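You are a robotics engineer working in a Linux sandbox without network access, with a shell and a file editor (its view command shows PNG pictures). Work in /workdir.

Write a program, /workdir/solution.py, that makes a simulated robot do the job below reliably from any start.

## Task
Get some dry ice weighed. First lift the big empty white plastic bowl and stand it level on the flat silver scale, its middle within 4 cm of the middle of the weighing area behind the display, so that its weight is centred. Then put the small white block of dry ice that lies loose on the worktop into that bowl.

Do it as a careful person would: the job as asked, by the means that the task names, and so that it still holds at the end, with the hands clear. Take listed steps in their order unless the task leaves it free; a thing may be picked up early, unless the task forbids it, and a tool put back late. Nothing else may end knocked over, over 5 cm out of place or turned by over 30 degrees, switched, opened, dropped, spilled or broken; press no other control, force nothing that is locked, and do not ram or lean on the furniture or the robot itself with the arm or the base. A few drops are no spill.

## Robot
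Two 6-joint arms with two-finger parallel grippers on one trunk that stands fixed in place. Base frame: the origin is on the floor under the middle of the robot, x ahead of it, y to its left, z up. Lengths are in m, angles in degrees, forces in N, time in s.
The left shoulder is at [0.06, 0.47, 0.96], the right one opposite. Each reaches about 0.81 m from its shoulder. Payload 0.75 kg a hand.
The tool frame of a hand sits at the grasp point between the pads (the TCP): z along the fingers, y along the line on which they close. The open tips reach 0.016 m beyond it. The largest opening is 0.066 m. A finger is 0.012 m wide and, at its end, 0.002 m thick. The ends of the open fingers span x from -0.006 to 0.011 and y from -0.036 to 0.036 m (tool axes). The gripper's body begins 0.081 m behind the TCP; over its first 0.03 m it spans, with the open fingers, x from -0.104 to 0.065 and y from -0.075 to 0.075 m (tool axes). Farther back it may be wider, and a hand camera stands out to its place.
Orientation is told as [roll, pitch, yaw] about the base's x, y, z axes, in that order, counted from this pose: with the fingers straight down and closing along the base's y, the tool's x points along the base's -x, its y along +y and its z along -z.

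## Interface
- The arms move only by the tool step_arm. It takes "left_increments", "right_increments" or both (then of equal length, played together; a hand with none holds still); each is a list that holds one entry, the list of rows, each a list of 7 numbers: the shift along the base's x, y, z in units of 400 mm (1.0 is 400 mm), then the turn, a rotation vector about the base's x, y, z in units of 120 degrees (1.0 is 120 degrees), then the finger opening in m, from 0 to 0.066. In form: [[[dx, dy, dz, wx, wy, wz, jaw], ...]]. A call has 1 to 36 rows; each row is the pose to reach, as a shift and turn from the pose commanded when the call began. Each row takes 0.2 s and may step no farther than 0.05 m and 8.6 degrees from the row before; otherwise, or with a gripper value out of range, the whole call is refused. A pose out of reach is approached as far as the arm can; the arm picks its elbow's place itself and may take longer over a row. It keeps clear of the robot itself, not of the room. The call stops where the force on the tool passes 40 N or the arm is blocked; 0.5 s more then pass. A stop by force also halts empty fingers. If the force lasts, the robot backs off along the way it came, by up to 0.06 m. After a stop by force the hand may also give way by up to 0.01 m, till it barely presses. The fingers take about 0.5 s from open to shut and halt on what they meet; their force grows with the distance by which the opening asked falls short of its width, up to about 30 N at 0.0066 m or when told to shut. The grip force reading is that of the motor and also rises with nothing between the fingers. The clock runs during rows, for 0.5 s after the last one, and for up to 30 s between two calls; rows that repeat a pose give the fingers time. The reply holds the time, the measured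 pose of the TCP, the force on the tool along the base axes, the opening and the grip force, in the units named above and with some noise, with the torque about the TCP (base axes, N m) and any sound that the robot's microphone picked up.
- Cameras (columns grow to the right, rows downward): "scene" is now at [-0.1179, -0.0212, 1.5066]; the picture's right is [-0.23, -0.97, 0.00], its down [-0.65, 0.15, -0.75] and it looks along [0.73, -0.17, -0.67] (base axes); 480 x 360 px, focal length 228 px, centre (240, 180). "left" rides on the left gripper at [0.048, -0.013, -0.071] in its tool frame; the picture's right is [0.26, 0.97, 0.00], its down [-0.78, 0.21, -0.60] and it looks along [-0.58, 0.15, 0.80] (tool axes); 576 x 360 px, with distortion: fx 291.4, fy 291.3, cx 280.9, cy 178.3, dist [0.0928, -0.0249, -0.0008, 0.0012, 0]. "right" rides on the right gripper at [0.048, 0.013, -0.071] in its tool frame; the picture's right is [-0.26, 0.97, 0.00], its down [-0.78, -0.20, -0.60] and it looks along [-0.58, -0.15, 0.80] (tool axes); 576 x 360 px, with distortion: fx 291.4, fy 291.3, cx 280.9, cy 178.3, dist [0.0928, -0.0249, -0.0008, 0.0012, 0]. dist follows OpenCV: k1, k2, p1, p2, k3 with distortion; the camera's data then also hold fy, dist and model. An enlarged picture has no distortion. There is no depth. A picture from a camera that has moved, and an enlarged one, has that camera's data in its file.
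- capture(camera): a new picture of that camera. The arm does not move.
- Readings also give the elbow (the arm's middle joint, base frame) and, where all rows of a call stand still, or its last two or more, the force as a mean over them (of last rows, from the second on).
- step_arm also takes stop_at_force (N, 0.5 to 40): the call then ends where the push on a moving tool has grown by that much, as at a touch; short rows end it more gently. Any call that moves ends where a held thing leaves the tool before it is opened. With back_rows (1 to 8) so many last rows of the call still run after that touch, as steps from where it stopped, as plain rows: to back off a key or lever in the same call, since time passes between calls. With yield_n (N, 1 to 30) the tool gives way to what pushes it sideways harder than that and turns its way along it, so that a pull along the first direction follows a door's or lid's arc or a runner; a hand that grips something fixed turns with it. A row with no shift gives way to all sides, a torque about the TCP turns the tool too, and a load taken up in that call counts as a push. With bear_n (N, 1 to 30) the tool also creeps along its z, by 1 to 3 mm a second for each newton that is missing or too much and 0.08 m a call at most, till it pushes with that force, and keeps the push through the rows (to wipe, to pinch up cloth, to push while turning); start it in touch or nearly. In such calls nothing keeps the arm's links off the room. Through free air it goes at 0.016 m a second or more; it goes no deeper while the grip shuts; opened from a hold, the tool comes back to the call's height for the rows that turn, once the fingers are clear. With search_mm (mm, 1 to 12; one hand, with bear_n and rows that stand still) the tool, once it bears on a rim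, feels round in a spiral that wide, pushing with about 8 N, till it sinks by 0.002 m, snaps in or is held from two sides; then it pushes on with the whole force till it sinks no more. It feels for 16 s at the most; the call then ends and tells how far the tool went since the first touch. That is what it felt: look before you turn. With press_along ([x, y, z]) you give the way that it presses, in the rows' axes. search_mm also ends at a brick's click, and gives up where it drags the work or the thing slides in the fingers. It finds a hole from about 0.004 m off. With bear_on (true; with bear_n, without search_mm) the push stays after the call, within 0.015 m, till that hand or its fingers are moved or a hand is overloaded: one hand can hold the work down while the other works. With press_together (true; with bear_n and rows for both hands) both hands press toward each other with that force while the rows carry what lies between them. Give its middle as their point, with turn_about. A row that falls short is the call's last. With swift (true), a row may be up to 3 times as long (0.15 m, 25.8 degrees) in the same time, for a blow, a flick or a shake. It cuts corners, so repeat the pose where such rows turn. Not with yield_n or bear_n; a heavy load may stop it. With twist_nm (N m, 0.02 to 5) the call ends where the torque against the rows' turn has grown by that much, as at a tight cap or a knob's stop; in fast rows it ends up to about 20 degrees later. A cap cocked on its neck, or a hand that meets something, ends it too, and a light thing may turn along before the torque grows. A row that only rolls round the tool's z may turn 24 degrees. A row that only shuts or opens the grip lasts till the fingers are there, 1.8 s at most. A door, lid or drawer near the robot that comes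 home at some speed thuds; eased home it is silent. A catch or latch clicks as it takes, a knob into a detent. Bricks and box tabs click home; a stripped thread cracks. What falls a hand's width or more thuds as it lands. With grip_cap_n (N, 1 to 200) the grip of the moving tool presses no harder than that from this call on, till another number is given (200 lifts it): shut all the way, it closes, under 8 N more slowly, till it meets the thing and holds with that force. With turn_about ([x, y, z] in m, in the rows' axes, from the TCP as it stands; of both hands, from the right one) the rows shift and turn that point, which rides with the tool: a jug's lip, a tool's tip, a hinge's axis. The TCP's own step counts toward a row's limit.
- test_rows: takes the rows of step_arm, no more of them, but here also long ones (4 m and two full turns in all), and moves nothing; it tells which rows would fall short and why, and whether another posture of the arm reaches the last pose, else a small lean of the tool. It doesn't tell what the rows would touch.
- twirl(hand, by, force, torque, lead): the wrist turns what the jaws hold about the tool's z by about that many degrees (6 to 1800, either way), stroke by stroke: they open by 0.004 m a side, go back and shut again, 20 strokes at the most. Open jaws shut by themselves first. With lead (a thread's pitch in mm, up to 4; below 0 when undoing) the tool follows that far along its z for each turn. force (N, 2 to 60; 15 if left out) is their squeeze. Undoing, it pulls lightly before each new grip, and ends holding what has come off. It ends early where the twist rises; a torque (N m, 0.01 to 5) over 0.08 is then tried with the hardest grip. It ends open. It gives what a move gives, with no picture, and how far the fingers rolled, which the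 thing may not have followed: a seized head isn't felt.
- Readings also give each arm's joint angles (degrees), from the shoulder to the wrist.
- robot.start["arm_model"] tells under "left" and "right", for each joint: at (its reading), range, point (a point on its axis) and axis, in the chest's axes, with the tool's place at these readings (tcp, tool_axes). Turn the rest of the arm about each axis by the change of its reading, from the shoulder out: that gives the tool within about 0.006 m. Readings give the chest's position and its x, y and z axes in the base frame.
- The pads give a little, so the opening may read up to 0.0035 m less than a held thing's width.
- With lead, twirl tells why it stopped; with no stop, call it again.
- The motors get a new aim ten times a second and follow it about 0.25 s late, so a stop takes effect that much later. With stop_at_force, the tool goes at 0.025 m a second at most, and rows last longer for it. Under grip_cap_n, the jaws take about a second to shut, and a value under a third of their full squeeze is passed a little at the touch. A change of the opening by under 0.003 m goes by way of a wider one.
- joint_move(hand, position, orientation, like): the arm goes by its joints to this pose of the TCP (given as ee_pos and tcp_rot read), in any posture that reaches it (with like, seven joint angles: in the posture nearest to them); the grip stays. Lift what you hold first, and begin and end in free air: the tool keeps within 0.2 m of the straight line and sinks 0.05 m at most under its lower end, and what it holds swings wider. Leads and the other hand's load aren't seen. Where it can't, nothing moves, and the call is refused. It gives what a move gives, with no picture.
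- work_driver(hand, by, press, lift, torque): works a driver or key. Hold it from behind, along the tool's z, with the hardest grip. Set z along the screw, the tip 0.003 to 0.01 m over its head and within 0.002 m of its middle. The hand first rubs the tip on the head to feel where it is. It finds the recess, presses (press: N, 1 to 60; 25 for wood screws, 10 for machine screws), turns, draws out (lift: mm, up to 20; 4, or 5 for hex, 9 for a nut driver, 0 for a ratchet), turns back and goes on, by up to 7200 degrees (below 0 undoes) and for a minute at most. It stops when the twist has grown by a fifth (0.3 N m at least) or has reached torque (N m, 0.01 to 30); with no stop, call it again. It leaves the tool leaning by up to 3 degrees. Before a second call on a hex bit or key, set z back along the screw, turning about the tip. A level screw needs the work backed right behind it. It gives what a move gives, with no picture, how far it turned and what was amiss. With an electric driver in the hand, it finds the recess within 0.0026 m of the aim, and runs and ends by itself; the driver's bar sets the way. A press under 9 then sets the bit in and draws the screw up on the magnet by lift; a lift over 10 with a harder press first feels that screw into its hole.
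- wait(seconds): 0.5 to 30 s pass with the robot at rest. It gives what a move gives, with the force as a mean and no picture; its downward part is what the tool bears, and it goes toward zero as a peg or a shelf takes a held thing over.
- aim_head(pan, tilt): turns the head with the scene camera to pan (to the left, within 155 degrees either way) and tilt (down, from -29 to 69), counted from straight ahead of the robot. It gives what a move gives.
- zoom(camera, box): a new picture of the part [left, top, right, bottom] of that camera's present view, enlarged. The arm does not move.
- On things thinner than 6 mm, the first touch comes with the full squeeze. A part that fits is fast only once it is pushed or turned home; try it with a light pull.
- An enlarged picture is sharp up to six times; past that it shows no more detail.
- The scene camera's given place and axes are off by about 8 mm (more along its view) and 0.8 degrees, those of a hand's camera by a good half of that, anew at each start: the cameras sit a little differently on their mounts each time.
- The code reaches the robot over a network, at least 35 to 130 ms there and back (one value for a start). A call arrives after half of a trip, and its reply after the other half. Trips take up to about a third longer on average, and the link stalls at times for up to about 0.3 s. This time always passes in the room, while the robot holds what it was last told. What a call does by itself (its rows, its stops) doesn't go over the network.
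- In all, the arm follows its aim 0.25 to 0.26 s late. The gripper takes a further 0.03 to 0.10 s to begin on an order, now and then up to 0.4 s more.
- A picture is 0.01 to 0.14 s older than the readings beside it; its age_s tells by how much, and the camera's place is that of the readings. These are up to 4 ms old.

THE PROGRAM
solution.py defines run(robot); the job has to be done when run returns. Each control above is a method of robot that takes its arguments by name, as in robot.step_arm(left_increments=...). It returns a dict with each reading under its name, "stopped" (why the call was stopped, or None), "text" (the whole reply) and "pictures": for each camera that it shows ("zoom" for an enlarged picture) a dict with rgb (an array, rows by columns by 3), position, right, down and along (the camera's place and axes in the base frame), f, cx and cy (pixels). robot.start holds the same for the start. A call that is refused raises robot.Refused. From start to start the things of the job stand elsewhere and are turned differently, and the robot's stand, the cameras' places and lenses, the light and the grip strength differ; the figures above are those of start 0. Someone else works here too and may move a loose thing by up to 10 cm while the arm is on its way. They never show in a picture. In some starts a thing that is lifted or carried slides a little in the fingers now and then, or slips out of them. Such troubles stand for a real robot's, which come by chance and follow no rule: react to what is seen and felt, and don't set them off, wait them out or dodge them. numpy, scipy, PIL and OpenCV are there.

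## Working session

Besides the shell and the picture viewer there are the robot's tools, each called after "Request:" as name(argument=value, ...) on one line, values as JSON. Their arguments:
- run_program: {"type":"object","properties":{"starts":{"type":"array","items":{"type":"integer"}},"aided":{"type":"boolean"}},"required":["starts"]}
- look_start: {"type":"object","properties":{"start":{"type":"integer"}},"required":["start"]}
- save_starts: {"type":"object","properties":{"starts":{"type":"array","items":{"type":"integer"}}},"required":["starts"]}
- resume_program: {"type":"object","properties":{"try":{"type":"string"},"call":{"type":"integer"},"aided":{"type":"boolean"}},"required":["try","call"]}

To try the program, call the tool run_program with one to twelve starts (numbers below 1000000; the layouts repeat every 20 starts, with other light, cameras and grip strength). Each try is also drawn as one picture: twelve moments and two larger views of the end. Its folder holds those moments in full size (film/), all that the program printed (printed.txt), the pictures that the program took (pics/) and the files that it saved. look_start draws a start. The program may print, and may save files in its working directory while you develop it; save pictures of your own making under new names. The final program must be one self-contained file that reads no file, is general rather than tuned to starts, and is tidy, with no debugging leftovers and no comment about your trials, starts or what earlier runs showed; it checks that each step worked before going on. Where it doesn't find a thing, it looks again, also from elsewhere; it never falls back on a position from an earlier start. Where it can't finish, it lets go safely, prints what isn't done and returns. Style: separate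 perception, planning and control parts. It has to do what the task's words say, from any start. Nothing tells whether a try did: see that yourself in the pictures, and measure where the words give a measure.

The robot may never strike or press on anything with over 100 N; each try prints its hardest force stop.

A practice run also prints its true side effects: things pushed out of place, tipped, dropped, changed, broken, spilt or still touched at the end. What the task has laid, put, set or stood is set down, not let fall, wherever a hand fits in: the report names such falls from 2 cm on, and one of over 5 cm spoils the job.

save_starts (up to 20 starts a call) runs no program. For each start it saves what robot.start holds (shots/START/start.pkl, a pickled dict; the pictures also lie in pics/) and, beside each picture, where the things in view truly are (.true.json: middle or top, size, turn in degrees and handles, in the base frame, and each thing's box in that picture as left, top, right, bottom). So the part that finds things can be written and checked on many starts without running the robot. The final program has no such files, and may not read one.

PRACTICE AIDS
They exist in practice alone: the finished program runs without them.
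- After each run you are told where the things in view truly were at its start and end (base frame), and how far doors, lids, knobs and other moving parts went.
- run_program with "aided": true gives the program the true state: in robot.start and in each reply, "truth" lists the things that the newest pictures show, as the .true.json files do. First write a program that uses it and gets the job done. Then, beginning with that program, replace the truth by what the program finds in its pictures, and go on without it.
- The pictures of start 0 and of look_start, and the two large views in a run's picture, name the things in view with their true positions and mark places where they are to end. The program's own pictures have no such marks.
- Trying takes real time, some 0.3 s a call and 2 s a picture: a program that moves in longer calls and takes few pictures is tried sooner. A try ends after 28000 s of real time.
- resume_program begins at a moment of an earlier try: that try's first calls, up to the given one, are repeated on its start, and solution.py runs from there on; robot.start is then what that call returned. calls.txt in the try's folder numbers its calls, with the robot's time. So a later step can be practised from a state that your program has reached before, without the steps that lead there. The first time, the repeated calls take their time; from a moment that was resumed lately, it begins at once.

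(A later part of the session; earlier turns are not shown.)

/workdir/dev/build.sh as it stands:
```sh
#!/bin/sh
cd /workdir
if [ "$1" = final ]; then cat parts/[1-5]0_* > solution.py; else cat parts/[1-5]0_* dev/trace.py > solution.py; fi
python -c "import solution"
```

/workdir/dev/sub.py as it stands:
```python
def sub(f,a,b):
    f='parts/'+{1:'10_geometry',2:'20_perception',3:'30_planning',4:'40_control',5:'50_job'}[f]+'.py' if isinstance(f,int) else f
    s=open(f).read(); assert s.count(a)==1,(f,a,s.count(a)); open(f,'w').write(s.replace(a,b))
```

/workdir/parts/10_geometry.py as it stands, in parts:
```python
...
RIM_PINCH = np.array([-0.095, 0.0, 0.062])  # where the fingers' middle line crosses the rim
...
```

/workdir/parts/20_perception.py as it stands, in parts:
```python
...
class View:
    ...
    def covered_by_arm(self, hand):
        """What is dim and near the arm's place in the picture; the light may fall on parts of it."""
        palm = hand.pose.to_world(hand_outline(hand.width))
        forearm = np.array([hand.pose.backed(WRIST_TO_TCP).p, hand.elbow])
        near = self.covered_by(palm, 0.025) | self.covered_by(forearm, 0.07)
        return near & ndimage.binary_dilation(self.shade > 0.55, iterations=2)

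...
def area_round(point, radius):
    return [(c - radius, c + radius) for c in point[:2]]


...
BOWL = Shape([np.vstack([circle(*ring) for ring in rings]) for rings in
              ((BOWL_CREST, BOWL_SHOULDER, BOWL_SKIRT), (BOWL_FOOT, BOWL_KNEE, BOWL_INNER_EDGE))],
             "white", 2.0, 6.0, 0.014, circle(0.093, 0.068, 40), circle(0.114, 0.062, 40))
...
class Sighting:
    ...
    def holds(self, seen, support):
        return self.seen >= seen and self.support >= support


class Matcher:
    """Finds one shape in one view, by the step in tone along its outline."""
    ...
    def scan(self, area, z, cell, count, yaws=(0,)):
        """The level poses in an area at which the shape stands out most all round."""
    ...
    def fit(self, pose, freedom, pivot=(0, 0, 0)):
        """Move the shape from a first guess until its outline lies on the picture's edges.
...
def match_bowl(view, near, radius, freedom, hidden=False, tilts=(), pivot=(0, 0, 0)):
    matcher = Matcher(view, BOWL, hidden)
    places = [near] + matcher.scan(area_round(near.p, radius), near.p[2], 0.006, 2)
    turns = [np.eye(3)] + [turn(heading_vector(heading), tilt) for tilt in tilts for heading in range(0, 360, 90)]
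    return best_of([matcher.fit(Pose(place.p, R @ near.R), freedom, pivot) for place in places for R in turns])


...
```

```bash
cd /workdir && cat > /tmp/e5.py <<'EOF'
import sys,re; sys.path.insert(0,'dev')
from sub import sub
sub(2,'''    matcher = Matcher(view, BOWL, hidden)
    places = [near] + matcher.scan(area_round(near.p, radius), near.p[2], 0.006, 2)
''','''    """Try the expected pose first, then other places and tilts round it."""
    matcher = Matcher(view, BOWL, hidden)
    first = matcher.fit(near, freedom, pivot)
    if first.holds(0.4, 0.92):
        return first
    places = [near] + matcher.scan(area_round(near.p, radius), near.p[2], 0.006, 2)
''')
sub(2,'''        found = match_bowl(view, expected, 0.04, (0.03, 0.03, 0.03, 10, 10, 0), view.covered_by_arm(hand), (12,))
        if found.holds(0.25, 0.6):''','''        found = match_bowl(view, expected, 0.04, (0.02, 0.02, 0.02, 7, 7, 0), view.covered_by_arm(hand), (12,), RIM_PINCH)
        if found.holds(0.2, 0.6):''')
sub(2,"        if found.holds(0.25, 0.7):\n","        if found.holds(0.2, 0.7):\n")
EOF
python /tmp/e5.py; dev/build.sh
```

```text
(no output)
```

Request:
run_program(starts=[40,41,42,43,44,45,46,47,48,49,50,51])

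```text
start 40: the program ran to its end; ended at 88 s after 72 calls; force stops 0; side effects: none; picture: runs/011_start40/film.png
truly, at the start (base frame, m): cooling bowl middle [0.458, -0.231, 0.935], turned -90.0 degrees; digital scale pan top [0.401, 0.028, 0.919], turned 0.0 degrees; dry ice lump middle [0.364, 0.224, 0.911], turned 33.0 degrees; heat dial middle [0.508, -0.234, 1.134], turned to 0.0 degrees (shut 0.0, open 270.0); glass stopper middle [0.451, -0.383, 1.042], turned -102.0 degrees; joint clip middle [0.447, -0.383, 1.039], turned -102.0 degrees; digital scale middle [0.401, 0.01, 0.91], turned 0.0 degrees; hotplate power switch middle [0.578, -0.155, 1.101], turned to -11.0 degrees (shut -11.0, open 11.0); glass stopper middle [0.554, -0.048, 1.075], turned 110.0 degrees; joint clip middle [0.558, -0.046, 1.071], turned 110.0 degrees; left hotplate cord middle [0.469, -0.133, 0.891]; side-arm flask middle [0.472, -0.407, 0.978], turned -102.0 degrees; left hotplate stirrer middle [0.63, -0.236, 1.124], turned -83.0 degrees; round flask middle [0.553, -0.042, 0.994], turned 110.0 degrees; pink jack knob middle [0.606, -0.238, 0.991], turned to -0.9 degrees (shut 0.0, open 360.0); cork ring middle [0.443, -0.411, 0.915], turned -90.0 degrees
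truly, at the end (base frame, m): cooling bowl middle [0.405, 0.037, 0.955], turned -49.0 degrees; digital scale pan top [0.401, 0.028, 0.919], turned 0.0 degrees; dry ice lump middle [0.405, 0.039, 0.934], turned 90.0 degrees; glass stopper middle [0.451, -0.383, 1.042], turned -102.0 degrees; joint clip middle [0.447, -0.383, 1.039], turned -102.0 degrees; glass stopper middle [0.437, -0.507, 1.004], turned -156.0 degrees; side-arm flask middle [0.472, -0.407, 0.978], turned -102.0 degrees; side-arm flask middle [0.448, -0.523, 0.947], turned -156.0 degrees; stir dial middle [0.516, -0.301, 1.134], turned to 0.0 degrees (shut 0.0, open 270.0); cork ring middle [0.443, -0.411, 0.915], turned -90.0 degrees; cork ring middle [0.419, -0.544, 0.915], turned -90.0 degrees; flask stopcock middle [0.466, -0.501, 0.937], turned to 0.0 degrees (shut 0.0, open 90.0); heat dial middle [0.52, -0.595, 1.08], turned to 0.0 degrees (shut 0.0, open 270.0); heat dial middle [0.508, -0.234, 1.134], turned to 0.0 degrees (shut 0.0, open 270.0); flask stopcock middle [0.509, -0.425, 0.948], turned to 0.0 degrees (shut 0.0, open 90.0); stir dial middle [0.518, -0.663, 1.08], turned to 0.0 degrees (shut 0.0, open 270.0)
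truly, parts that move: heat dial turns from 0 (shut) to 270 (open) degrees: 0 at the start, 0 to 0 on the way, 0 at the end; hotplate power switch turns from -11 (shut) to 11 (open) degrees: -11 at the start, -11 to -11 on the way, -11 at the end; pink jack knob turns from 0 (shut) to 360 (open) degrees: -0.9 at the start, -0.9 to -0.9 on the way, -0.9 at the end; heat dial turns from 0 (shut) to 270 (open) degrees: 0 at the start, 0 to 0 on the way, 0 at the end; heat dial turns from 0 (shut) to 270 (open) degrees: 0 at the start, 0 to 0 on the way, 0 at the end; flask stopcock turns from 0 (shut) to 90 (open) degrees: 0 at the start, 0 to 0 on the way, 0 at the end; gold jack knob turns from 0 (shut) to 360 (open) degrees: -0.9 at the start, -0.9 to -0.9 on the way, -0.9 at the end; nitrogen valve turns from 0 (shut) to 180 (open) degrees: 0 at the start, 0 to 0 on the way, 0 at the end
Done: the bowl stands centred on the scale, with the dry ice in it.

start 41: the program ran to its end; ended at 88 s after 72 calls; force stops 0; side effects: none; picture: runs/011_start41/film.png
truly, at the start (base frame, m): cooling bowl middle [0.458, -0.231, 0.935], turned -90.0 degrees; digital scale pan top [0.401, 0.028, 0.919], turned 0.0 degrees; dry ice lump middle [0.544, 0.219, 0.911], turned -113.0 degrees; heat dial middle [0.508, -0.234, 1.134], turned to 0.0 degrees (shut 0.0, open 270.0); glass stopper middle [0.451, -0.383, 1.042], turned -102.0 degrees; joint clip middle [0.447, -0.383, 1.039], turned -102.0 degrees; hotplate power switch middle [0.578, -0.154, 1.101], turned to -11.0 degrees (shut -11.0, open 11.0); glass stopper middle [0.554, -0.047, 1.075], turned 110.0 degrees; left hotplate cord middle [0.469, -0.133, 0.891]; digital scale middle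 [0.401, 0.01, 0.91], turned 0.0 degrees; side-arm flask middle [0.472, -0.407, 0.978], turned -102.0 degrees; left hotplate stirrer middle [0.63, -0.236, 1.124], turned -83.0 degrees; round flask middle [0.553, -0.042, 0.994], turned 110.0 degrees; pink jack knob middle [0.606, -0.237, 0.991], turned to -0.9 degrees (shut 0.0, open 360.0); jack crossbar middle [0.617, -0.236, 0.991], slid to -0.0 (shut -0.2, open 0.2); cork ring middle [0.443, -0.41, 0.915], turned -90.0 degrees
truly, at the end (base frame, m): cooling bowl middle [0.389, 0.025, 0.955], turned -33.0 degrees; digital scale pan top [0.401, 0.028, 0.919], turned 0.0 degrees; dry ice lump middle [0.397, 0.014, 0.934], turned -145.0 degrees; glass stopper middle [0.451, -0.383, 1.042], turned -102.0 degrees; joint clip middle [0.447, -0.383, 1.039], turned -102.0 degrees; glass stopper middle [0.437, -0.507, 1.004], turned -156.0 degrees; side-arm flask middle [0.472, -0.407, 0.978], turned -102.0 degrees; side-arm flask middle [0.448, -0.523, 0.947], turned -156.0 degrees; stir dial middle [0.516, -0.301, 1.134], turned to 0.0 degrees (shut 0.0, open 270.0); cork ring middle [0.443, -0.41, 0.915], turned -90.0 degrees; cork ring middle [0.419, -0.544, 0.915], turned -90.0 degrees; flask stopcock middle [0.466, -0.501, 0.937], turned to 0.0 degrees (shut 0.0, open 90.0); heat dial middle [0.52, -0.595, 1.08], turned to 0.0 degrees (shut 0.0, open 270.0); heat dial middle [0.508, -0.234, 1.134], turned to 0.0 degrees (shut 0.0, open 270.0); flask stopcock middle [0.51, -0.425, 0.948], turned to 0.0 degrees (shut 0.0, open 90.0); stir dial middle [0.518, -0.663, 1.08], turned to 0.0 degrees (shut 0.0, open 270.0)
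truly, parts that move: heat dial turns from 0 (shut) to 270 (open) degrees: 0 at the start, 0 to 0 on the way, 0 at the end; hotplate power switch turns from -11 (shut) to 11 (open) degrees: -11 at the start, -11 to -11 on the way, -11 at the end; pink jack knob turns from 0 (shut) to 360 (open) degrees: -0.9 at the start, -0.9 to -0.9 on the way, -0.9 at the end; jack crossbar slides from -200 (shut) to 200 (open) mm: -0 at the start, -0 to -0 on the way, -0 at the end; flask stopcock turns from 0 (shut) to 90 (open) degrees: 0 at the start, 0 to 0 on the way, 0 at the end; heat dial turns from 0 (shut) to 270 (open) degrees: 0 at the start, 0 to 0 on the way, 0 at the end; heat dial turns from 0 (shut) to 270 (open) degrees: 0 at the start, 0 to 0 on the way, 0 at the end; nitrogen valve turns from 0 (shut) to 180 (open) degrees: 0 at the start, 0 to 0 on the way, 0 at the end
Done: the bowl stands centred on the scale, with the dry ice in it.

start 42: the program ran to its end; ended at 84 s after 69 calls; force stops 0; side effects: none; picture: runs/011_start42/film.png
truly, at the start (base frame, m): cooling bowl middle [0.408, -0.181, 0.935], turned -90.0 degrees; digital scale pan top [0.351, 0.078, 0.919], turned 0.0 degrees; dry ice lump middle [0.389, 0.285, 0.911], turned -111.0 degrees; heat dial middle [0.458, -0.184, 1.134], turned to 0.0 degrees (shut 0.0, open 270.0); stir dial middle [0.466, -0.251, 1.134], turned to 0.0 degrees (shut 0.0, open 270.0); digital scale middle [0.351, 0.06, 0.91], turned 0.0 degrees; hotplate power switch middle [0.528, -0.104, 1.101], turned to -11.0 degrees (shut -11.0, open 11.0); glass stopper middle [0.504, 0.003, 1.075], turned 110.0 degrees; joint clip middle [0.508, 0.004, 1.071], turned 110.0 degrees;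 digital scale tare button middle [0.406, -0.026, 0.919], slid to -0.0 (shut 0.0, open 0.002); glass stopper middle [0.401, -0.333, 1.042], turned -102.0 degrees; joint clip middle [0.397, -0.333, 1.039], turned -102.0 degrees; left hotplate cord middle [0.419, -0.083, 0.891]; round flask middle [0.503, 0.008, 0.994], turned 110.0 degrees; left hotplate stirrer middle [0.58, -0.186, 1.124], turned -83.0 degrees; pink jack knob middle [0.556, -0.187, 0.991], turned to -0.9 degrees (shut 0.0, open 360.0)
truly, at the end (base frame, m): cooling bowl middle [0.345, 0.083, 0.955], turned -32.0 degrees; digital scale pan top [0.351, 0.078, 0.919], turned 0.0 degrees; dry ice lump middle [0.34, 0.084, 0.934], turned -133.0 degrees; glass stopper middle [0.387, -0.457, 1.004], turned -156.0 degrees; glass stopper middle [0.401, -0.333, 1.042], turned -102.0 degrees; joint clip middle [0.397, -0.333, 1.039], turned -102.0 degrees; side-arm flask middle [0.398, -0.473, 0.947], turned -156.0 degrees; heat dial middle [0.47, -0.545, 1.08], turned to 0.0 degrees (shut 0.0, open 270.0); side-arm flask middle [0.422, -0.357, 0.978], turned -102.0 degrees; cork ring middle [0.369, -0.494, 0.915], turned -90.0 degrees; flask stopcock middle [0.416, -0.451, 0.937], turned to 0.0 degrees (shut 0.0, open 90.0); stir dial middle [0.466, -0.251, 1.134], turned to 0.0 degrees (shut 0.0, open 270.0); stir dial middle [0.468, -0.613, 1.08], turned to 0.0 degrees (shut 0.0, open 270.0); cork ring middle [0.393, -0.36, 0.915], turned -90.0 degrees; flask stopcock middle [0.46, -0.375, 0.948], turned to 0.0 degrees (shut 0.0, open 90.0); heat dial middle [0.458, -0.184, 1.134], turned to 0.0 degrees (shut 0.0, open 270.0)
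truly, parts that move: heat dial turns from 0 (shut) to 270 (open) degrees: 0 at the start, 0 to 0 on the way, 0 at the end; stir dial turns from 0 (shut) to 270 (open) degrees: 0 at the start, 0 to 0 on the way, 0 at the end; hotplate power switch turns from -11 (shut) to 11 (open) degrees: -11 at the start, -11 to -11 on the way, -11 at the end; digital scale tare button slides from 0 (shut) to 2 (open) mm: -0 at the start, -0 to -0 on the way, -0 at the end; pink jack knob turns from 0 (shut) to 360 (open) degrees: -0.9 at the start, -0.9 to -0.9 on the way, -0.9 at the end; heat dial turns from 0 (shut) to 270 (open) degrees: 0 at the start, 0 to 0 on the way, 0 at the end; flask stopcock turns from 0 (shut) to 90 (open) degrees: 0 at the start, 0 to 0 on the way, 0 at the end; stir dial turns from 0 (shut) to 270 (open) degrees: 0 at the start, 0 to 0 on the way, 0 at the end
Done: the bowl stands centred on the scale, with the dry ice in it.

start 43: the program ran to its end; ended at 82 s after 65 calls; force stops 0; side effects: none; picture: runs/011_start43/film.png
truly, at the start (base frame, m): cooling bowl middle [0.408, -0.181, 0.935], turned -90.0 degrees; digital scale pan top [0.351, 0.078, 0.919], turned 0.0 degrees; dry ice lump middle [0.503, 0.296, 0.911], turned -29.0 degrees; digital scale middle [0.351, 0.06, 0.91], turned 0.0 degrees; glass stopper middle [0.504, 0.002, 1.075], turned 110.0 degrees; joint clip middle [0.508, 0.004, 1.071], turned 110.0 degrees; glass stopper middle [0.401, -0.333, 1.042], turned -102.0 degrees; digital scale tare button middle [0.406, -0.026, 0.919], slid to -0.0 (shut 0.0, open 0.002); joint clip middle [0.397, -0.333, 1.039], turned -102.0 degrees; left hotplate cord middle [0.419, -0.083, 0.891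]; round flask middle [0.503, 0.008, 0.994], turned 110.0 degrees; left hotplate stirrer middle [0.58, -0.186, 1.124], turned -83.0 degrees; pink jack knob middle [0.556, -0.188, 0.991], turned to -0.9 degrees (shut 0.0, open 360.0); side-arm flask middle [0.422, -0.357, 0.978], turned -102.0 degrees; cork ring middle [0.503, 0.01, 0.915], turned -90.0 degrees; jack crossbar middle [0.567, -0.186, 0.991], slid to -0.0 (shut -0.2, open 0.2)
truly, at the end (base frame, m): cooling bowl middle [0.347, 0.083, 0.955], turned -34.0 degrees; digital scale pan top [0.351, 0.078, 0.919], turned 0.0 degrees; dry ice lump middle [0.342, 0.061, 0.934], turned -56.0 degrees; glass stopper middle [0.387, -0.457, 1.004], turned -156.0 degrees; glass stopper middle [0.401, -0.333, 1.042], turned -102.0 degrees; joint clip middle [0.397, -0.333, 1.039], turned -102.0 degrees; side-arm flask middle [0.398, -0.473, 0.947], turned -156.0 degrees; heat dial middle [0.47, -0.545, 1.08], turned to 0.0 degrees (shut 0.0, open 270.0); side-arm flask middle [0.422, -0.357, 0.978], turned -102.0 degrees; cork ring middle [0.369, -0.494, 0.915], turned -90.0 degrees; flask stopcock middle [0.416, -0.451, 0.937], turned to 0.0 degrees (shut 0.0, open 90.0); stir dial middle [0.466, -0.251, 1.134], turned to 0.0 degrees (shut 0.0, open 270.0); stir dial middle [0.468, -0.613, 1.08], turned to 0.0 degrees (shut 0.0, open 270.0); cork ring middle [0.393, -0.361, 0.915], turned -90.0 degrees; flask stopcock middle [0.459, -0.375, 0.948], turned to 0.0 degrees (shut 0.0, open 90.0); heat dial middle [0.458, -0.184, 1.134], turned to 0.0 degrees (shut 0.0, open 270.0)
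truly, parts that move: digital scale tare button slides from 0 (shut) to 2 (open) mm: -0 at the start, -0 to -0 on the way, -0 at the end; pink jack knob turns from 0 (shut) to 360 (open) degrees: -0.9 at the start, -0.9 to -0.9 on the way, -0.9 at the end; jack crossbar slides from -200 (shut) to 200 (open) mm: -0 at the start, -0 to -0 on the way, -0 at the end; heat dial turns from 0 (shut) to 270 (open) degrees: 0 at the start, 0 to 0 on the way, 0 at the end; flask stopcock turns from 0 (shut) to 90 (open) degrees: 0 at the start, 0 to 0 on the way, 0 at the end; stir dial turns from 0 (shut) to 270 (open) degrees: 0 at the start, 0 to 0 on the way, 0 at the end; gold jack knob turns from 0 (shut) to 360 (open) degrees: -0.9 at the start, -0.9 to -0.9 on the way, -0.9 at the end; heat dial turns from 0 (shut) to 270 (open) degrees: 0 at the start, 0 to 0 on the way, 0 at the end
Done: the bowl stands centred on the scale, with the dry ice in it.

start 44: the program ran to its end; ended at 88 s after 74 calls; force stops 0; side effects: none; picture: runs/011_start44/film.png
truly, at the start (base frame, m): cooling bowl middle [0.458, -0.281, 0.935], turned -90.0 degrees; digital scale pan top [0.401, -0.022, 0.919], turned 0.0 degrees; dry ice lump middle [0.432, 0.177, 0.911], turned 50.0 degrees; heat dial middle [0.508, -0.284, 1.134], turned to 0.0 degrees (shut 0.0, open 270.0); glass stopper middle [0.554, -0.098, 1.075], turned 110.0 degrees; hotplate power switch middle [0.578, -0.205, 1.101], turned to -11.0 degrees (shut -11.0, open 11.0); joint clip middle [0.558, -0.096, 1.071], turned 110.0 degrees; digital scale tare button middle [0.456, -0.126, 0.919], slid to -0.0 (shut 0.0, open 0.002); glass stopper middle [0.451, -0.433, 1.042], turned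 -102.0 degrees; joint clip middle [0.447, -0.433, 1.039], turned -102.0 degrees; digital scale middle [0.401, -0.04, 0.91], turned 0.0 degrees; left hotplate cord middle [0.469, -0.183, 0.891]; round flask middle [0.553, -0.092, 0.994], turned 110.0 degrees; left hotplate stirrer middle [0.63, -0.286, 1.124], turned -83.0 degrees; side-arm flask middle [0.472, -0.457, 0.978], turned -102.0 degrees; pink jack knob middle [0.606, -0.288, 0.991], turned to -0.9 degrees (shut 0.0, open 360.0)
truly, at the end (base frame, m): cooling bowl middle [0.389, -0.025, 0.955], turned -48.0 degrees; digital scale pan top [0.401, -0.022, 0.919], turned 0.0 degrees; dry ice lump middle [0.385, -0.027, 0.934], turned 93.0 degrees; glass stopper middle [0.451, -0.433, 1.042], turned -102.0 degrees; joint clip middle [0.447, -0.433, 1.039], turned -102.0 degrees; glass stopper middle [0.437, -0.557, 1.004], turned -156.0 degrees; stir dial middle [0.516, -0.351, 1.134], turned to 0.0 degrees (shut 0.0, open 270.0); side-arm flask middle [0.472, -0.457, 0.978], turned -102.0 degrees; heat dial middle [0.508, -0.284, 1.134], turned to 0.0 degrees (shut 0.0, open 270.0); side-arm flask middle [0.448, -0.573, 0.947], turned -156.0 degrees; cork ring middle [0.443, -0.461, 0.915], turned -90.0 degrees; flask stopcock middle [0.466, -0.551, 0.937], turned to 0.0 degrees (shut 0.0, open 90.0); cork ring middle [0.419, -0.594, 0.915], turned -90.0 degrees; flask stopcock middle [0.509, -0.475, 0.948], turned to 0.0 degrees (shut 0.0, open 90.0); heat dial middle [0.52, -0.645, 1.08], turned to 0.0 degrees (shut 0.0, open 270.0); hotplate power switch middle [0.601, -0.577, 1.047], turned to -11.0 degrees (shut -11.0, open 11.0)
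truly, parts that move: heat dial turns from 0 (shut) to 270 (open) degrees: 0 at the start, 0 to 0 on the way, 0 at the end; hotplate power switch turns from -11 (shut) to 11 (open) degrees: -11 at the start, -11 to -11 on the way, -11 at the end; digital scale tare button slides from 0 (shut) to 2 (open) mm: -0 at the start, -0 to -0 on the way, -0 at the end; pink jack knob turns from 0 (shut) to 360 (open) degrees: -0.9 at the start, -0.9 to -0.9 on the way, -0.9 at the end; flask stopcock turns from 0 (shut) to 90 (open) degrees: 0 at the start, 0 to 0 on the way, 0 at the end; nitrogen valve turns from 0 (shut) to 180 (open) degrees: 0 at the start, 0 to 0 on the way, 0 at the end; hotplate power switch turns from -11 (shut) to 11 (open) degrees: -11 at the start, -11 to -11 on the way, -11 at the end; water valve turns from 0 (shut) to 180 (open) degrees: 0 at the start, 0 to 0 on the way, 0 at the end
Done: the bowl stands centred on the scale, with the dry ice in it.

start 45: the program ran to its end; ended at 92 s after 76 calls; force stops 0; side effects: none; picture: runs/011_start45/film.png
truly, at the start (base frame, m): cooling bowl middle [0.508, -0.231, 0.935], turned -90.0 degrees; digital scale pan top [0.451, 0.028, 0.919], turned 0.0 degrees; dry ice lump middle [0.585, 0.273, 0.911], turned 76.0 degrees; digital scale middle [0.451, 0.01, 0.91], turned 0.0 degrees; glass stopper middle [0.487, -0.507, 1.004], turned -156.0 degrees; stir dial middle [0.568, -0.663, 1.08], turned to 0.0 degrees (shut 0.0, open 270.0); side-arm flask middle [0.498, -0.523, 0.947], turned -156.0 degrees; heat dial middle [0.57, -0.595, 1.08], turned to 0.0 degrees (shut 0.0, open 270.0); cork ring middle [0.469, -0.544, 0.915], turned -90.0 degrees; red wash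 bottle cap middle [0.562, -0.87, 1.046], turned -132.0 degrees; glass stopper middle [0.604, -0.048, 1.075], turned 110.0 degrees; flask stopcock middle [0.516, -0.501, 0.937], turned to 0.0 degrees (shut 0.0, open 90.0); joint clip middle [0.608, -0.046, 1.071], turned 110.0 degrees; coil spring middle [0.513, -0.841, 0.914], turned -177.0 degrees; left hotplate plug middle [0.318, -0.045, 0.786], turned -90.0 degrees; joint clip middle [0.497, -0.383, 1.039], turned -102.0 degrees
truly, at the end (base frame, m): cooling bowl middle [0.444, 0.036, 0.955], turned -46.0 degrees; digital scale pan top [0.451, 0.028, 0.919], turned 0.0 degrees; dry ice lump middle [0.44, 0.035, 0.934], turned 18.0 degrees; glass stopper middle [0.501, -0.383, 1.042], turned -102.0 degrees; joint clip middle [0.497, -0.383, 1.039], turned -102.0 degrees; glass stopper middle [0.487, -0.507, 1.004], turned -156.0 degrees; side-arm flask middle [0.522, -0.407, 0.978], turned -102.0 degrees; side-arm flask middle [0.498, -0.523, 0.947], turned -156.0 degrees; stir dial middle [0.566, -0.301, 1.134], turned to 0.0 degrees (shut 0.0, open 270.0); cork ring middle [0.469, -0.544, 0.915], turned -90.0 degrees; cork ring middle [0.493, -0.411, 0.915], turned -90.0 degrees; flask stopcock middle [0.516, -0.501, 0.937], turned to 0.0 degrees (shut 0.0, open 90.0); heat dial middle [0.558, -0.234, 1.134], turned to 0.0 degrees (shut 0.0, open 270.0); heat dial middle [0.57, -0.595, 1.08], turned to 0.0 degrees (shut 0.0, open 270.0); flask stopcock middle [0.559, -0.425, 0.948], turned to 0.0 degrees (shut 0.0, open 90.0); stir dial middle [0.568, -0.663, 1.08], turned to 0.0 degrees (shut 0.0, open 270.0)
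truly, parts that move: stir dial turns from 0 (shut) to 270 (open) degrees: 0 at the start, 0 to 0 on the way, 0 at the end; heat dial turns from 0 (shut) to 270 (open) degrees: 0 at the start, 0 to 0 on the way, 0 at the end; flask stopcock turns from 0 (shut) to 90 (open) degrees: 0 at the start, 0 to 0 on the way, 0 at the end; gold jack knob turns from 0 (shut) to 360 (open) degrees: -0.9 at the start, -0.9 to -0.9 on the way, -0.9 at the end; stir dial turns from 0 (shut) to 270 (open) degrees: 0 at the start, 0 to 0 on the way, 0 at the end; heat dial turns from 0 (shut) to 270 (open) degrees: 0 at the start, 0 to 0 on the way, 0 at the end; heat dial turns from 0 (shut) to 270 (open) degrees: 0 at the start, 0 to 0 on the way, 0 at the end; nitrogen valve turns from 0 (shut) to 180 (open) degrees: 0 at the start, 0 to 0 on the way, 0 at the end
Done: the bowl stands centred on the scale, with the dry ice in it.

start 46: the program ran to its end; ended at 88 s after 70 calls; force stops 0; side effects: none; picture: runs/011_start46/film.png
truly, at the start (base frame, m): cooling bowl middle [0.508, -0.281, 0.935], turned -90.0 degrees; digital scale pan top [0.451, -0.022, 0.919], turned 0.0 degrees; dry ice lump middle [0.499, 0.215, 0.911], turned 16.0 degrees; glass stopper middle [0.604, -0.098, 1.075], turned 110.0 degrees; digital scale tare button middle [0.506, -0.126, 0.919], slid to -0.0 (shut 0.0, open 0.002); digital scale middle [0.451, -0.04, 0.91], turned 0.0 degrees; joint clip middle [0.608, -0.096, 1.071], turned 110.0 degrees; left hotplate cord middle [0.519, -0.183, 0.891]; side-arm flask middle [0.522, -0.457, 0.978], turned -102.0 degrees; round flask middle [0.603, -0.092, 0.994], turned 110.0 degrees; left hotplate plug middle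 [0.318, -0.095, 0.786], turned -90.0 degrees; nitrogen valve middle [0.307, 0.41, 0.752], turned to 0.0 degrees (shut 0.0, open 180.0); left hotplate stirrer middle [0.68, -0.286, 1.124], turned -83.0 degrees; water valve middle [0.308, 0.57, 0.752], turned to 0.0 degrees (shut 0.0, open 180.0); glass stopper middle [0.566, 0.771, 1.026], turned -90.0 degrees; cork ring middle [0.493, -0.461, 0.915], turned -90.0 degrees
truly, at the end (base frame, m): cooling bowl middle [0.449, -0.02, 0.955], turned -50.0 degrees; digital scale pan top [0.451, -0.022, 0.919], turned 0.0 degrees; dry ice lump middle [0.443, -0.017, 0.934], turned 94.0 degrees; glass stopper middle [0.501, -0.433, 1.042], turned -102.0 degrees; joint clip middle [0.497, -0.433, 1.039], turned -102.0 degrees; glass stopper middle [0.487, -0.557, 1.004], turned -156.0 degrees; side-arm flask middle [0.522, -0.457, 0.978], turned -102.0 degrees; stir dial middle [0.566, -0.351, 1.134], turned to 0.0 degrees (shut 0.0, open 270.0); heat dial middle [0.558, -0.284, 1.134], turned to 0.0 degrees (shut 0.0, open 270.0); side-arm flask middle [0.498, -0.573, 0.947], turned -156.0 degrees; cork ring middle [0.493, -0.461, 0.915], turned -90.0 degrees; cork ring middle [0.469, -0.594, 0.915], turned -90.0 degrees; flask stopcock middle [0.516, -0.551, 0.937], turned to 0.0 degrees (shut 0.0, open 90.0); flask stopcock middle [0.559, -0.475, 0.948], turned to 0.0 degrees (shut 0.0, open 90.0); heat dial middle [0.57, -0.645, 1.08], turned to 0.0 degrees (shut 0.0, open 270.0); nitrogen valve middle [0.307, 0.41, 0.752], turned to 0.0 degrees (shut 0.0, open 180.0)
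truly, parts that move: digital scale tare button slides from 0 (shut) to 2 (open) mm: -0 at the start, -0 to -0 on the way, -0 at the end; nitrogen valve turns from 0 (shut) to 180 (open) degrees: 0 at the start, 0 to 0 on the way, 0 at the end; water valve turns from 0 (shut) to 180 (open) degrees: 0 at the start, 0 to 0 on the way, 0 at the end; pink jack knob turns from 0 (shut) to 360 (open) degrees: -0.9 at the start, -0.9 to -0.9 on the way, -0.9 at the end; flask stopcock turns from 0 (shut) to 90 (open) degrees: 0 at the start, 0 to 0 on the way, 0 at the end; heat dial turns from 0 (shut) to 270 (open) degrees: 0 at the start, 0 to 0 on the way, 0 at the end; stir dial turns from 0 (shut) to 270 (open) degrees: 0 at the start, 0 to 0 on the way, 0 at the end; heat dial turns from 0 (shut) to 270 (open) degrees: 0 at the start, 0 to 0 on the way, 0 at the end
Done: the bowl stands centred on the scale, with the dry ice in it.

start 47: the program ran to its end; ended at 86 s after 69 calls; force stops 1, the hardest at 40 N; side effects: none; picture: runs/011_start47/film.png
truly, at the start (base frame, m): cooling bowl middle [0.508, -0.281, 0.935], turned -90.0 degrees; digital scale pan top [0.451, -0.022, 0.919], turned 0.0 degrees; dry ice lump middle [0.491, 0.205, 0.911], turned 78.0 degrees; digital scale middle [0.451, -0.04, 0.91], turned 0.0 degrees; glass stopper middle [0.501, -0.433, 1.042], turned -102.0 degrees; glass stopper middle [0.604, -0.098, 1.075], turned 110.0 degrees; digital scale tare button middle [0.506, -0.126, 0.919], slid to -0.0 (shut 0.0, open 0.002); joint clip middle [0.608, -0.096, 1.071], turned 110.0 degrees; left hotplate cord middle [0.519, -0.183, 0.891]; round flask middle [0.603, -0.092, 0.994], turned 110.0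 degrees; side-arm flask middle [0.522, -0.457, 0.978], turned -102.0 degrees; left hotplate stirrer middle [0.68, -0.286, 1.124], turned -83.0 degrees; left hotplate plug middle [0.318, -0.095, 0.786], turned -90.0 degrees; pink jack knob middle [0.656, -0.288, 0.991], turned to -0.9 degrees (shut 0.0, open 360.0); cork ring middle [0.493, -0.461, 0.915], turned -90.0 degrees; cork ring middle [0.603, -0.09, 0.915], turned -90.0 degrees
truly, at the end (base frame, m): cooling bowl middle [0.446, -0.02, 0.955], turned -45.0 degrees; digital scale pan top [0.451, -0.022, 0.919], turned 0.0 degrees; dry ice lump middle [0.437, -0.009, 0.934], turned -20.0 degrees; glass stopper middle [0.501, -0.433, 1.042], turned -102.0 degrees; joint clip middle [0.497, -0.433, 1.039], turned -102.0 degrees; glass stopper middle [0.487, -0.557, 1.004], turned -156.0 degrees; side-arm flask middle [0.522, -0.457, 0.978], turned -102.0 degrees; stir dial middle [0.566, -0.351, 1.134], turned to 0.0 degrees (shut 0.0, open 270.0); side-arm flask middle [0.498, -0.573, 0.947], turned -156.0 degrees; heat dial middle [0.558, -0.284, 1.134], turned to 0.0 degrees (shut 0.0, open 270.0); cork ring middle [0.493, -0.461, 0.915], turned -90.0 degrees; cork ring middle [0.469, -0.594, 0.915], turned -90.0 degrees; flask stopcock middle [0.516, -0.551, 0.937], turned to 0.0 degrees (shut 0.0, open 90.0); flask stopcock middle [0.559, -0.475, 0.948], turned to 0.0 degrees (shut 0.0, open 90.0); heat dial middle [0.57, -0.645, 1.08], turned to 0.0 degrees (shut 0.0, open 270.0); nitrogen valve middle [0.307, 0.41, 0.752], turned to 0.0 degrees (shut 0.0, open 180.0)
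truly, parts that move: digital scale tare button slides from 0 (shut) to 2 (open) mm: -0 at the start, -0 to -0 on the way, -0 at the end; pink jack knob turns from 0 (shut) to 360 (open) degrees: -0.9 at the start, -0.9 to -0.9 on the way, -0.9 at the end; heat dial turns from 0 (shut) to 270 (open) degrees: 0 at the start, 0 to 0 on the way, 0 at the end; nitrogen valve turns from 0 (shut) to 180 (open) degrees: 0 at the start, 0 to 0 on the way, 0 at the end; stir dial turns from 0 (shut) to 270 (open) degrees: 0 at the start, 0 to 0 on the way, 0 at the end; heat dial turns from 0 (shut) to 270 (open) degrees: 0 at the start, 0 to 0 on the way, 0 at the end; flask stopcock turns from 0 (shut) to 90 (open) degrees: 0 at the start, 0 to 0 on the way, 0 at the end; heat dial turns from 0 (shut) to 270 (open) degrees: 0 at the start, 0 to 0 on the way, 0 at the end
Looking again, since the left arm stopped: stopped in row 2 (left hand): the force on the tool passed its limit at 40 N (the readings are from after the stop); the commanded pose is now the measured one.
Done: the bowl stands centred on the scale, with the dry ice in it.

start 48: the program ran to its end; ended at 95 s after 74 calls; force stops 0; side effects: none; picture: runs/011_start48/film.png
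truly, at the start (base frame, m): cooling bowl middle [0.408, -0.281, 0.935], turned -90.0 degrees; digital scale pan top [0.351, -0.022, 0.919], turned 0.0 degrees; dry ice lump middle [0.474, 0.05, 0.911], turned -103.0 degrees; heat dial middle [0.458, -0.284, 1.134], turned to 0.0 degrees (shut 0.0, open 270.0); stir dial middle [0.466, -0.351, 1.134], turned to 0.0 degrees (shut 0.0, open 270.0); hotplate power switch middle [0.528, -0.205, 1.101], turned to -11.0 degrees (shut -11.0, open 11.0); glass stopper middle [0.504, -0.098, 1.075], turned 110.0 degrees; joint clip middle [0.508, -0.096, 1.071], turned 110.0 degrees; glass stopper middle [0.401, -0.433, 1.042], turned -102.0 degrees; joint clip middle [0.397, -0.433, 1.039], turned -102.0 degrees; digital scale tare button middle [0.406, -0.126, 0.919], slid to -0.0 (shut 0.0, open 0.002); left hotplate cord middle [0.419, -0.183, 0.891]; digital scale middle [0.351, -0.04, 0.91], turned 0.0 degrees; round flask middle [0.503, -0.092, 0.994], turned 110.0 degrees; left hotplate stirrer middle [0.58, -0.286, 1.124], turned -83.0 degrees; pink jack knob middle [0.556, -0.288, 0.991], turned to -0.9 degrees (shut 0.0, open 360.0)
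truly, at the end (base frame, m): cooling bowl middle [0.343, -0.025, 0.955], turned -45.0 degrees; digital scale pan top [0.351, -0.022, 0.919], turned 0.0 degrees; dry ice lump middle [0.35, -0.039, 0.934], turned -61.0 degrees; glass stopper middle [0.401, -0.433, 1.042], turned -102.0 degrees; joint clip middle [0.397, -0.433, 1.039], turned -102.0 degrees; glass stopper middle [0.387, -0.557, 1.004], turned -156.0 degrees; stir dial middle [0.466, -0.351, 1.134], turned to 0.0 degrees (shut 0.0, open 270.0); side-arm flask middle [0.422, -0.457, 0.978], turned -102.0 degrees; heat dial middle [0.458, -0.284, 1.134], turned to 0.0 degrees (shut 0.0, open 270.0); side-arm flask middle [0.398, -0.573, 0.947], turned -156.0 degrees; cork ring middle [0.393, -0.461, 0.915], turned -90.0 degrees; flask stopcock middle [0.416, -0.551, 0.937], turned to 0.0 degrees (shut 0.0, open 90.0); flask stopcock middle [0.459, -0.475, 0.948], turned to 0.0 degrees (shut 0.0, open 90.0); cork ring middle [0.369, -0.594, 0.915], turned -90.0 degrees; heat dial middle [0.47, -0.645, 1.08], turned to 0.0 degrees (shut 0.0, open 270.0); hotplate power switch middle [0.551, -0.577, 1.047], turned to -11.0 degrees (shut -11.0, open 11.0)
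truly, parts that move: heat dial turns from 0 (shut) to 270 (open) degrees: 0 at the start, 0 to 0 on the way, 0 at the end; stir dial turns from 0 (shut) to 270 (open) degrees: 0 at the start, 0 to 0 on the way, 0 at the end; hotplate power switch turns from -11 (shut) to 11 (open) degrees: -11 at the start, -11 to -11 on the way, -11 at the end; digital scale tare button slides from 0 (shut) to 2 (open) mm: -0 at the start, -0 to -0 on the way, -0 at the end; pink jack knob turns from 0 (shut) to 360 (open) degrees: -0.9 at the start, -0.9 to -0.9 on the way, -0.9 at the end; heat dial turns from 0 (shut) to 270 (open) degrees: 0 at the start, 0 to 0 on the way, 0 at the end; flask stopcock turns from 0 (shut) to 90 (open) degrees: 0 at the start, 0 to 0 on the way, 0 at the end; heat dial turns from 0 (shut) to 270 (open) degrees: 0 at the start, 0 to 0 on the way, 0 at the end
Done: the bowl stands centred on the scale, with the dry ice in it.

start 49: the program ran to its end; ended at 81 s after 64 calls; force stops 0; side effects: none; picture: runs/011_start49/film.png
truly, at the start (base frame, m): cooling bowl middle [0.458, -0.231, 0.935], turned -90.0 degrees; digital scale pan top [0.401, 0.028, 0.919], turned 0.0 degrees; dry ice lump middle [0.475, 0.251, 0.911], turned 165.0 degrees; glass stopper middle [0.451, -0.383, 1.042], turned -102.0 degrees; digital scale middle [0.401, 0.01, 0.91], turned 0.0 degrees; hotplate power switch middle [0.578, -0.155, 1.101], turned to -11.0 degrees (shut -11.0, open 11.0); glass stopper middle [0.554, -0.048, 1.075], turned 110.0 degrees; digital scale tare button middle [0.456, -0.076, 0.919], slid to -0.0 (shut 0.0, open 0.002); joint clip middle [0.558, -0.046, 1.071], turned 110.0 degrees; left hotplate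 cord middle [0.469, -0.133, 0.891]; side-arm flask middle [0.472, -0.407, 0.978], turned -102.0 degrees; left hotplate stirrer middle [0.63, -0.236, 1.124], turned -83.0 degrees; round flask middle [0.553, -0.042, 0.994], turned 110.0 degrees; pink jack knob middle [0.606, -0.238, 0.991], turned to -0.9 degrees (shut 0.0, open 360.0); cork ring middle [0.443, -0.411, 0.915], turned -90.0 degrees; jack crossbar middle [0.617, -0.236, 0.991], slid to -0.0 (shut -0.2, open 0.2)
truly, at the end (base frame, m): cooling bowl middle [0.387, 0.032, 0.955], turned -29.0 degrees; digital scale pan top [0.401, 0.028, 0.919], turned 0.0 degrees; dry ice lump middle [0.39, 0.028, 0.934], turned 127.0 degrees; glass stopper middle [0.451, -0.383, 1.042], turned -102.0 degrees; joint clip middle [0.447, -0.383, 1.039], turned -102.0 degrees; glass stopper middle [0.437, -0.507, 1.004], turned -156.0 degrees; side-arm flask middle [0.472, -0.407, 0.978], turned -102.0 degrees; side-arm flask middle [0.448, -0.523, 0.947], turned -156.0 degrees; stir dial middle [0.516, -0.301, 1.134], turned to 0.0 degrees (shut 0.0, open 270.0); cork ring middle [0.443, -0.411, 0.915], turned -90.0 degrees; cork ring middle [0.419, -0.544, 0.915], turned -90.0 degrees; heat dial middle [0.508, -0.234, 1.134], turned to 0.0 degrees (shut 0.0, open 270.0); flask stopcock middle [0.466, -0.501, 0.937], turned to 0.0 degrees (shut 0.0, open 90.0); heat dial middle [0.52, -0.595, 1.08], turned to 0.0 degrees (shut 0.0, open 270.0); flask stopcock middle [0.509, -0.425, 0.948], turned to 0.0 degrees (shut 0.0, open 90.0); stir dial middle [0.518, -0.663, 1.08], turned to 0.0 degrees (shut 0.0, open 270.0)
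truly, parts that move: hotplate power switch turns from -11 (shut) to 11 (open) degrees: -11 at the start, -11 to -11 on the way, -11 at the end; digital scale tare button slides from 0 (shut) to 2 (open) mm: -0 at the start, -0 to -0 on the way, -0 at the end; pink jack knob turns from 0 (shut) to 360 (open) degrees: -0.9 at the start, -0.9 to -0.9 on the way, -0.9 at the end; jack crossbar slides from -200 (shut) to 200 (open) mm: -0 at the start, -0 to -0 on the way, -0 at the end; flask stopcock turns from 0 (shut) to 90 (open) degrees: 0 at the start, 0 to 0 on the way, 0 at the end; nitrogen valve turns from 0 (shut) to 180 (open) degrees: 0 at the start, 0 to 0 on the way, 0 at the end; gold jack knob turns from 0 (shut) to 360 (open) degrees: -0.9 at the start, -0.9 to -0.9 on the way, -0.9 at the end; stir dial turns from 0 (shut) to 270 (open) degrees: 0 at the start, 0 to 0 on the way, 0 at the end
Done: the bowl stands centred on the scale, with the dry ice in it.

start 50: the program ran to its end; ended at 120 s after 88 calls; force stops 0; side effects: none; picture: runs/011_start50/film.png
truly, at the start (base frame, m): cooling bowl middle [0.508, -0.231, 0.935], turned -90.0 degrees; digital scale pan top [0.451, 0.028, 0.919], turned 0.0 degrees; dry ice lump middle [0.587, 0.101, 0.911], turned 99.0 degrees; heat dial middle [0.558, -0.234, 1.134], turned to 0.0 degrees (shut 0.0, open 270.0); glass stopper middle [0.501, -0.383, 1.042], turned -102.0 degrees; digital scale tare button middle [0.506, -0.076, 0.919], slid to -0.0 (shut 0.0, open 0.002); glass stopper middle [0.604, -0.048, 1.075], turned 110.0 degrees; joint clip middle [0.608, -0.046, 1.071], turned 110.0 degrees; digital scale middle [0.451, 0.01, 0.91], turned 0.0 degrees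; left hotplate cord middle [0.519, -0.133, 0.891]; side-arm flask middle [0.522, -0.407, 0.978], turned -102.0 degrees; round flask middle [0.603, -0.042, 0.994], turned 110.0 degrees; left hotplate stirrer middle [0.68, -0.236, 1.124], turned -83.0 degrees; cork ring middle [0.493, -0.411, 0.915], turned -90.0 degrees; left hotplate plug middle [0.318, -0.045, 0.786], turned -90.0 degrees; pink jack knob middle [0.656, -0.238, 0.991], turned to -0.9 degrees (shut 0.0, open 360.0)
truly, at the end (base frame, m): cooling bowl middle [0.443, 0.028, 0.955], turned -46.0 degrees; digital scale pan top [0.451, 0.028, 0.919], turned 0.0 degrees; dry ice lump middle [0.445, 0.019, 0.934], turned -15.0 degrees; glass stopper middle [0.501, -0.383, 1.042], turned -102.0 degrees; joint clip middle [0.497, -0.383, 1.039], turned -102.0 degrees; glass stopper middle [0.487, -0.507, 1.004], turned -156.0 degrees; side-arm flask middle [0.522, -0.407, 0.978], turned -102.0 degrees; side-arm flask middle [0.498, -0.523, 0.947], turned -156.0 degrees; stir dial middle [0.566, -0.301, 1.134], turned to 0.0 degrees (shut 0.0, open 270.0); cork ring middle [0.469, -0.544, 0.915], turned -90.0 degrees; cork ring middle [0.493, -0.411, 0.915], turned -90.0 degrees; flask stopcock middle [0.516, -0.501, 0.937], turned to 0.0 degrees (shut 0.0, open 90.0); heat dial middle [0.558, -0.234, 1.134], turned to 0.0 degrees (shut 0.0, open 270.0); heat dial middle [0.57, -0.595, 1.08], turned to 0.0 degrees (shut 0.0, open 270.0); flask stopcock middle [0.559, -0.425, 0.948], turned to 0.0 degrees (shut 0.0, open 90.0); stir dial middle [0.568, -0.663, 1.08], turned to 0.0 degrees (shut 0.0, open 270.0)
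truly, parts that move: heat dial turns from 0 (shut) to 270 (open) degrees: 0 at the start, 0 to 0 on the way, 0 at the end; digital scale tare button slides from 0 (shut) to 2 (open) mm: -0 at the start, -0 to -0 on the way, -0 at the end; pink jack knob turns from 0 (shut) to 360 (open) degrees: -0.9 at the start, -0.9 to -0.9 on the way, -0.9 at the end; flask stopcock turns from 0 (shut) to 90 (open) degrees: 0 at the start, 0 to 0 on the way, 0 at the end; nitrogen valve turns from 0 (shut) to 180 (open) degrees: 0 at the start, 0 to 0 on the way, 0 at the end; stir dial turns from 0 (shut) to 270 (open) degrees: 0 at the start, 0 to 0 on the way, 0 at the end; stir dial turns from 0 (shut) to 270 (open) degrees: 0 at the start, 0 to 0 on the way, 0 at the end; heat dial turns from 0 (shut) to 270 (open) degrees: 0 at the start, 0 to 0 on the way, 0 at the end
Done: the bowl stands centred on the scale, with the dry ice in it.

start 51: the program ran to its end; ended at 113 s after 91 calls; force stops 0; side effects: none; picture: runs/011_start51/film.png
truly, at the start (base frame, m): cooling bowl middle [0.408, -0.081, 0.935], turned -90.0 degrees; digital scale pan top [0.351, 0.178, 0.919], turned 0.0 degrees; dry ice lump middle [0.493, 0.289, 0.911], turned -14.0 degrees; heat dial middle [0.458, -0.084, 1.134], turned to 0.0 degrees (shut 0.0, open 270.0); stir dial middle [0.466, -0.151, 1.134], turned to 0.0 degrees (shut 0.0, open 270.0); glass stopper middle [0.401, -0.233, 1.042], turned -102.0 degrees; joint clip middle [0.397, -0.233, 1.039], turned -102.0 degrees; glass stopper middle [0.504, 0.103, 1.075], turned 110.0 degrees; joint clip middle [0.508, 0.104, 1.071], turned 110.0 degrees; digital scale middle [0.351, 0.16, 0.91], turned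 0.0 degrees; hotplate power switch middle [0.528, -0.004, 1.101], turned to -11.0 degrees (shut -11.0, open 11.0); digital scale tare button middle [0.406, 0.074, 0.919], slid to -0.0 (shut 0.0, open 0.002); round flask middle [0.503, 0.108, 0.994], turned 110.0 degrees; side-arm flask middle [0.422, -0.257, 0.978], turned -102.0 degrees; left hotplate stirrer middle [0.58, -0.086, 1.124], turned -83.0 degrees; left hotplate cord middle [0.419, 0.017, 0.891]
truly, at the end (base frame, m): cooling bowl middle [0.334, 0.175, 0.955], turned -87.0 degrees; digital scale pan top [0.351, 0.178, 0.919], turned 0.0 degrees; dry ice lump middle [0.344, 0.17, 0.934], turned -55.0 degrees; glass stopper middle [0.387, -0.357, 1.004], turned -156.0 degrees; heat dial middle [0.47, -0.445, 1.08], turned to 0.0 degrees (shut 0.0, open 270.0); stir dial middle [0.468, -0.513, 1.08], turned to 0.0 degrees (shut 0.0, open 270.0); side-arm flask middle [0.398, -0.373, 0.947], turned -156.0 degrees; cork ring middle [0.369, -0.394, 0.915], turned -90.0 degrees; glass stopper middle [0.401, -0.233, 1.042], turned -102.0 degrees; flask stopcock middle [0.416, -0.351, 0.937], turned to 0.0 degrees (shut 0.0, open 90.0); side-arm flask middle [0.422, -0.257, 0.978], turned -102.0 degrees; gold jack knob middle [0.495, -0.455, 0.964], turned to -0.9 degrees (shut 0.0, open 360.0); jack crossbar middle [0.507, -0.456, 0.964], slid to -0.0 (shut -0.2, open 0.2); cork ring middle [0.393, -0.26, 0.915], turned -90.0 degrees; red wash bottle cap middle [0.462, -0.72, 1.046], turned -132.0 degrees; stir dial middle [0.466, -0.151, 1.134], turned to 0.0 degrees (shut 0.0, open 270.0)
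truly, parts that move: heat dial turns from 0 (shut) to 270 (open) degrees: 0 at the start, 0 to 0 on the way, 0 at the end; stir dial turns from 0 (shut) to 270 (open) degrees: 0 at the start, 0 to 0 on the way, 0 at the end; hotplate power switch turns from -11 (shut) to 11 (open) degrees: -11 at the start, -11 to -11 on the way, -11 at the end; digital scale tare button slides from 0 (shut) to 2 (open) mm: -0 at the start, -0 to -0 on the way, -0 at the end; pink jack knob turns from 0 (shut) to 360 (open) degrees: -0.9 at the start, -0.9 to -0.9 on the way, -0.9 at the end; flask stopcock turns from 0 (shut) to 90 (open) degrees: 0 at the start, 0 to 0 on the way, 0 at the end; gold jack knob turns from 0 (shut) to 360 (open) degrees: -0.9 at the start, -0.9 to -0.9 on the way, -0.9 at the end; jack crossbar slides from -200 (shut) to 200 (open) mm: -0 at the start, -0 to -0 on the way, -0 at the end
Done: the bowl stands centred on the scale, with the dry ice in it.
```

```bash
cd /workdir && sed -n '/plan_ice_pick/,$p' runs/011_start47/trace.txt | tail -42 | cut -c1-190; grep -h TEXT runs/011*/trace.txt | head
```

```text
   plan_ice_pick IcePlan(left q2 p-7 r0 cl 31)
47 travel l 53.3 [0.4912, 0.2299, 1.0077] [-1.9, -7.0, -102.7] F [11.4, -6.0, 8.0] w 0.0663 0.1   
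48 pic 20 left ice_from_hand
   match_ice S(P([489, 211, 902] yaw 76 tilt 0.0) seen 1.00 sup 1.00)
   ice_from_hand P([489, 211, 902] yaw 76 tilt 0.0)
49 pic 21 zoom ice_near
   match_ice S(P([486, 196, 898] yaw 77 tilt 0.0) seen 1.00 sup 1.00)
   ice_near P([484, 196, 900] yaw 77 tilt 0.0)
   plan_ice_pick IcePlan(left q2 p-7 r0 cl 31)
   plan_ice_release Landing(P([427, -20, 948] yaw -22 tilt 160.8) yaw -100)
50  l 56.3 [0.4897, 0.2145, 0.9735] [0.4, -7.2, -104.4] F [6.1, -2.2, 6.2] w 0.0519 0.1   
51 pic 22 left ice_from_hand
   match_ice S(P([485, 195, 899] yaw 76 tilt 0.0) seen 1.00 sup 1.00)
   ice_from_hand P([485, 195, 899] yaw 76 tilt 0.0)
52  l 58.5 [0.4909, 0.208, 0.9208] [0.3, -7.0, -104.6] F [4.4, -1.4, 6.8] w 0.0519 0.1   
53 grasp l 59.3 [0.489, 0.2132, 0.9252] [-1.6, -6.8, -104.4] F [-20.9, 9.8, -4.7] w 0.0519 0.0   
54 grasp l 60.7 [0.4895, 0.2136, 0.9263] [-1.6, -7.1, -104.4] F [-6.7, 3.0, 1.1] w 0.0202 26.9   
55 fly l 66.2 [0.4355, -0.001, 1.0507] [13.2, 22.6, 159.6] F [-4.2, 6.0, -0.6] w 0.0202 26.6   
56 pic 23 zoom bowl_near
   match_bowl S(P([442, -27, 913] yaw 0 tilt 0.0) seen 0.71 sup 0.83)
   bowl_near P([436, -27, 919] yaw 0 tilt 0.0)
57 pic 24 left bowl_from_hand
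   match_bowl S(P([441, -23, 915] yaw 0 tilt 0.3) seen 0.26 sup 0.96)
   bowl_from_hand P([441, -23, 915] yaw 0 tilt 0.3)
   plan_ice_release Landing(P([427, -20, 948] yaw -22 tilt 160.8) yaw -100)
58  l 67.3 [0.4367, -0.0042, 1.044] [13.9, 22.1, 159.4] F [3.4, -4.2, 7.2] w 0.0202 27.0   
59 set_down l 68.9 [0.4392, -0.0015, 0.9578] [10.1, 16.6, 158.1] F [5.6, -5.3, 8.1] w 0.0202 27.1   
60 set_down l 70.0 [0.4392, -0.0006, 0.9573] [9.9, 16.4, 158.1] F [-16.4, 19.1, -8.0] w 0.0202 27.0   stopped in row 3 (left hand): the force on the tool changed by as much as was asked; the
61 set_down l 71.3 [0.4375, 0.0005, 0.9567] [9.7, 15.8, 157.5] F [-15.4, 18.6, -7.7] w 0.0202 27.1   stopped in row 4 (left hand): the force on the tool changed by as much as was asked; the 
62 release l 73.5 [0.4376, 0.0004, 0.9572] [9.7, 15.8, 157.5] F [7.4, -11.0, 4.4] w 0.034 0.1   
63 fly l 75.6 [0.4439, -0.0073, 1.0436] [13.9, 22.5, 159.5] F [23.6, -29.8, 10.9] w 0.034 0.0   
64 travel l 76.5 [0.4431, -0.0059, 1.0551] [14.8, 23.8, 159.8] F [-18.2, 22.3, -11.7] w 0.066 0.1   stopped in row 2 (left hand): the force on the tool passed its limit at 40 N (the readings
PRINT Looking again, since the left arm stopped: stopped in row 2 (left hand): the force on the tool passed its limit at 40 N (the readings are from after the stop); the commanded pose is no
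65 travel l 84.3 [0.2152, 0.4379, 1.1753] [0.5, 1.2, -0.2] F [9.1, 0.1, 9.0] w 0.066 0.0   
67 pic 25 scene 
68 pic 26 zoom _find_bowl
   match_bowl S(P([440, -27, 914] yaw 0 tilt 0.8) seen 1.00 sup 0.87)
   _find_bowl (, P([440, -27, 914] yaw 0 tilt 0.8))
69 pic 27 zoom _find_scale
   _find_scale P([441, -46, 900] yaw 89 tilt 0.0)
   match_ice S(P([433, -15, 917] yaw 161 tilt 0.0) seen 1.00 sup 0.87)
PRINT Done: the bowl stands centred on the scale, with the dry ice in it.
```

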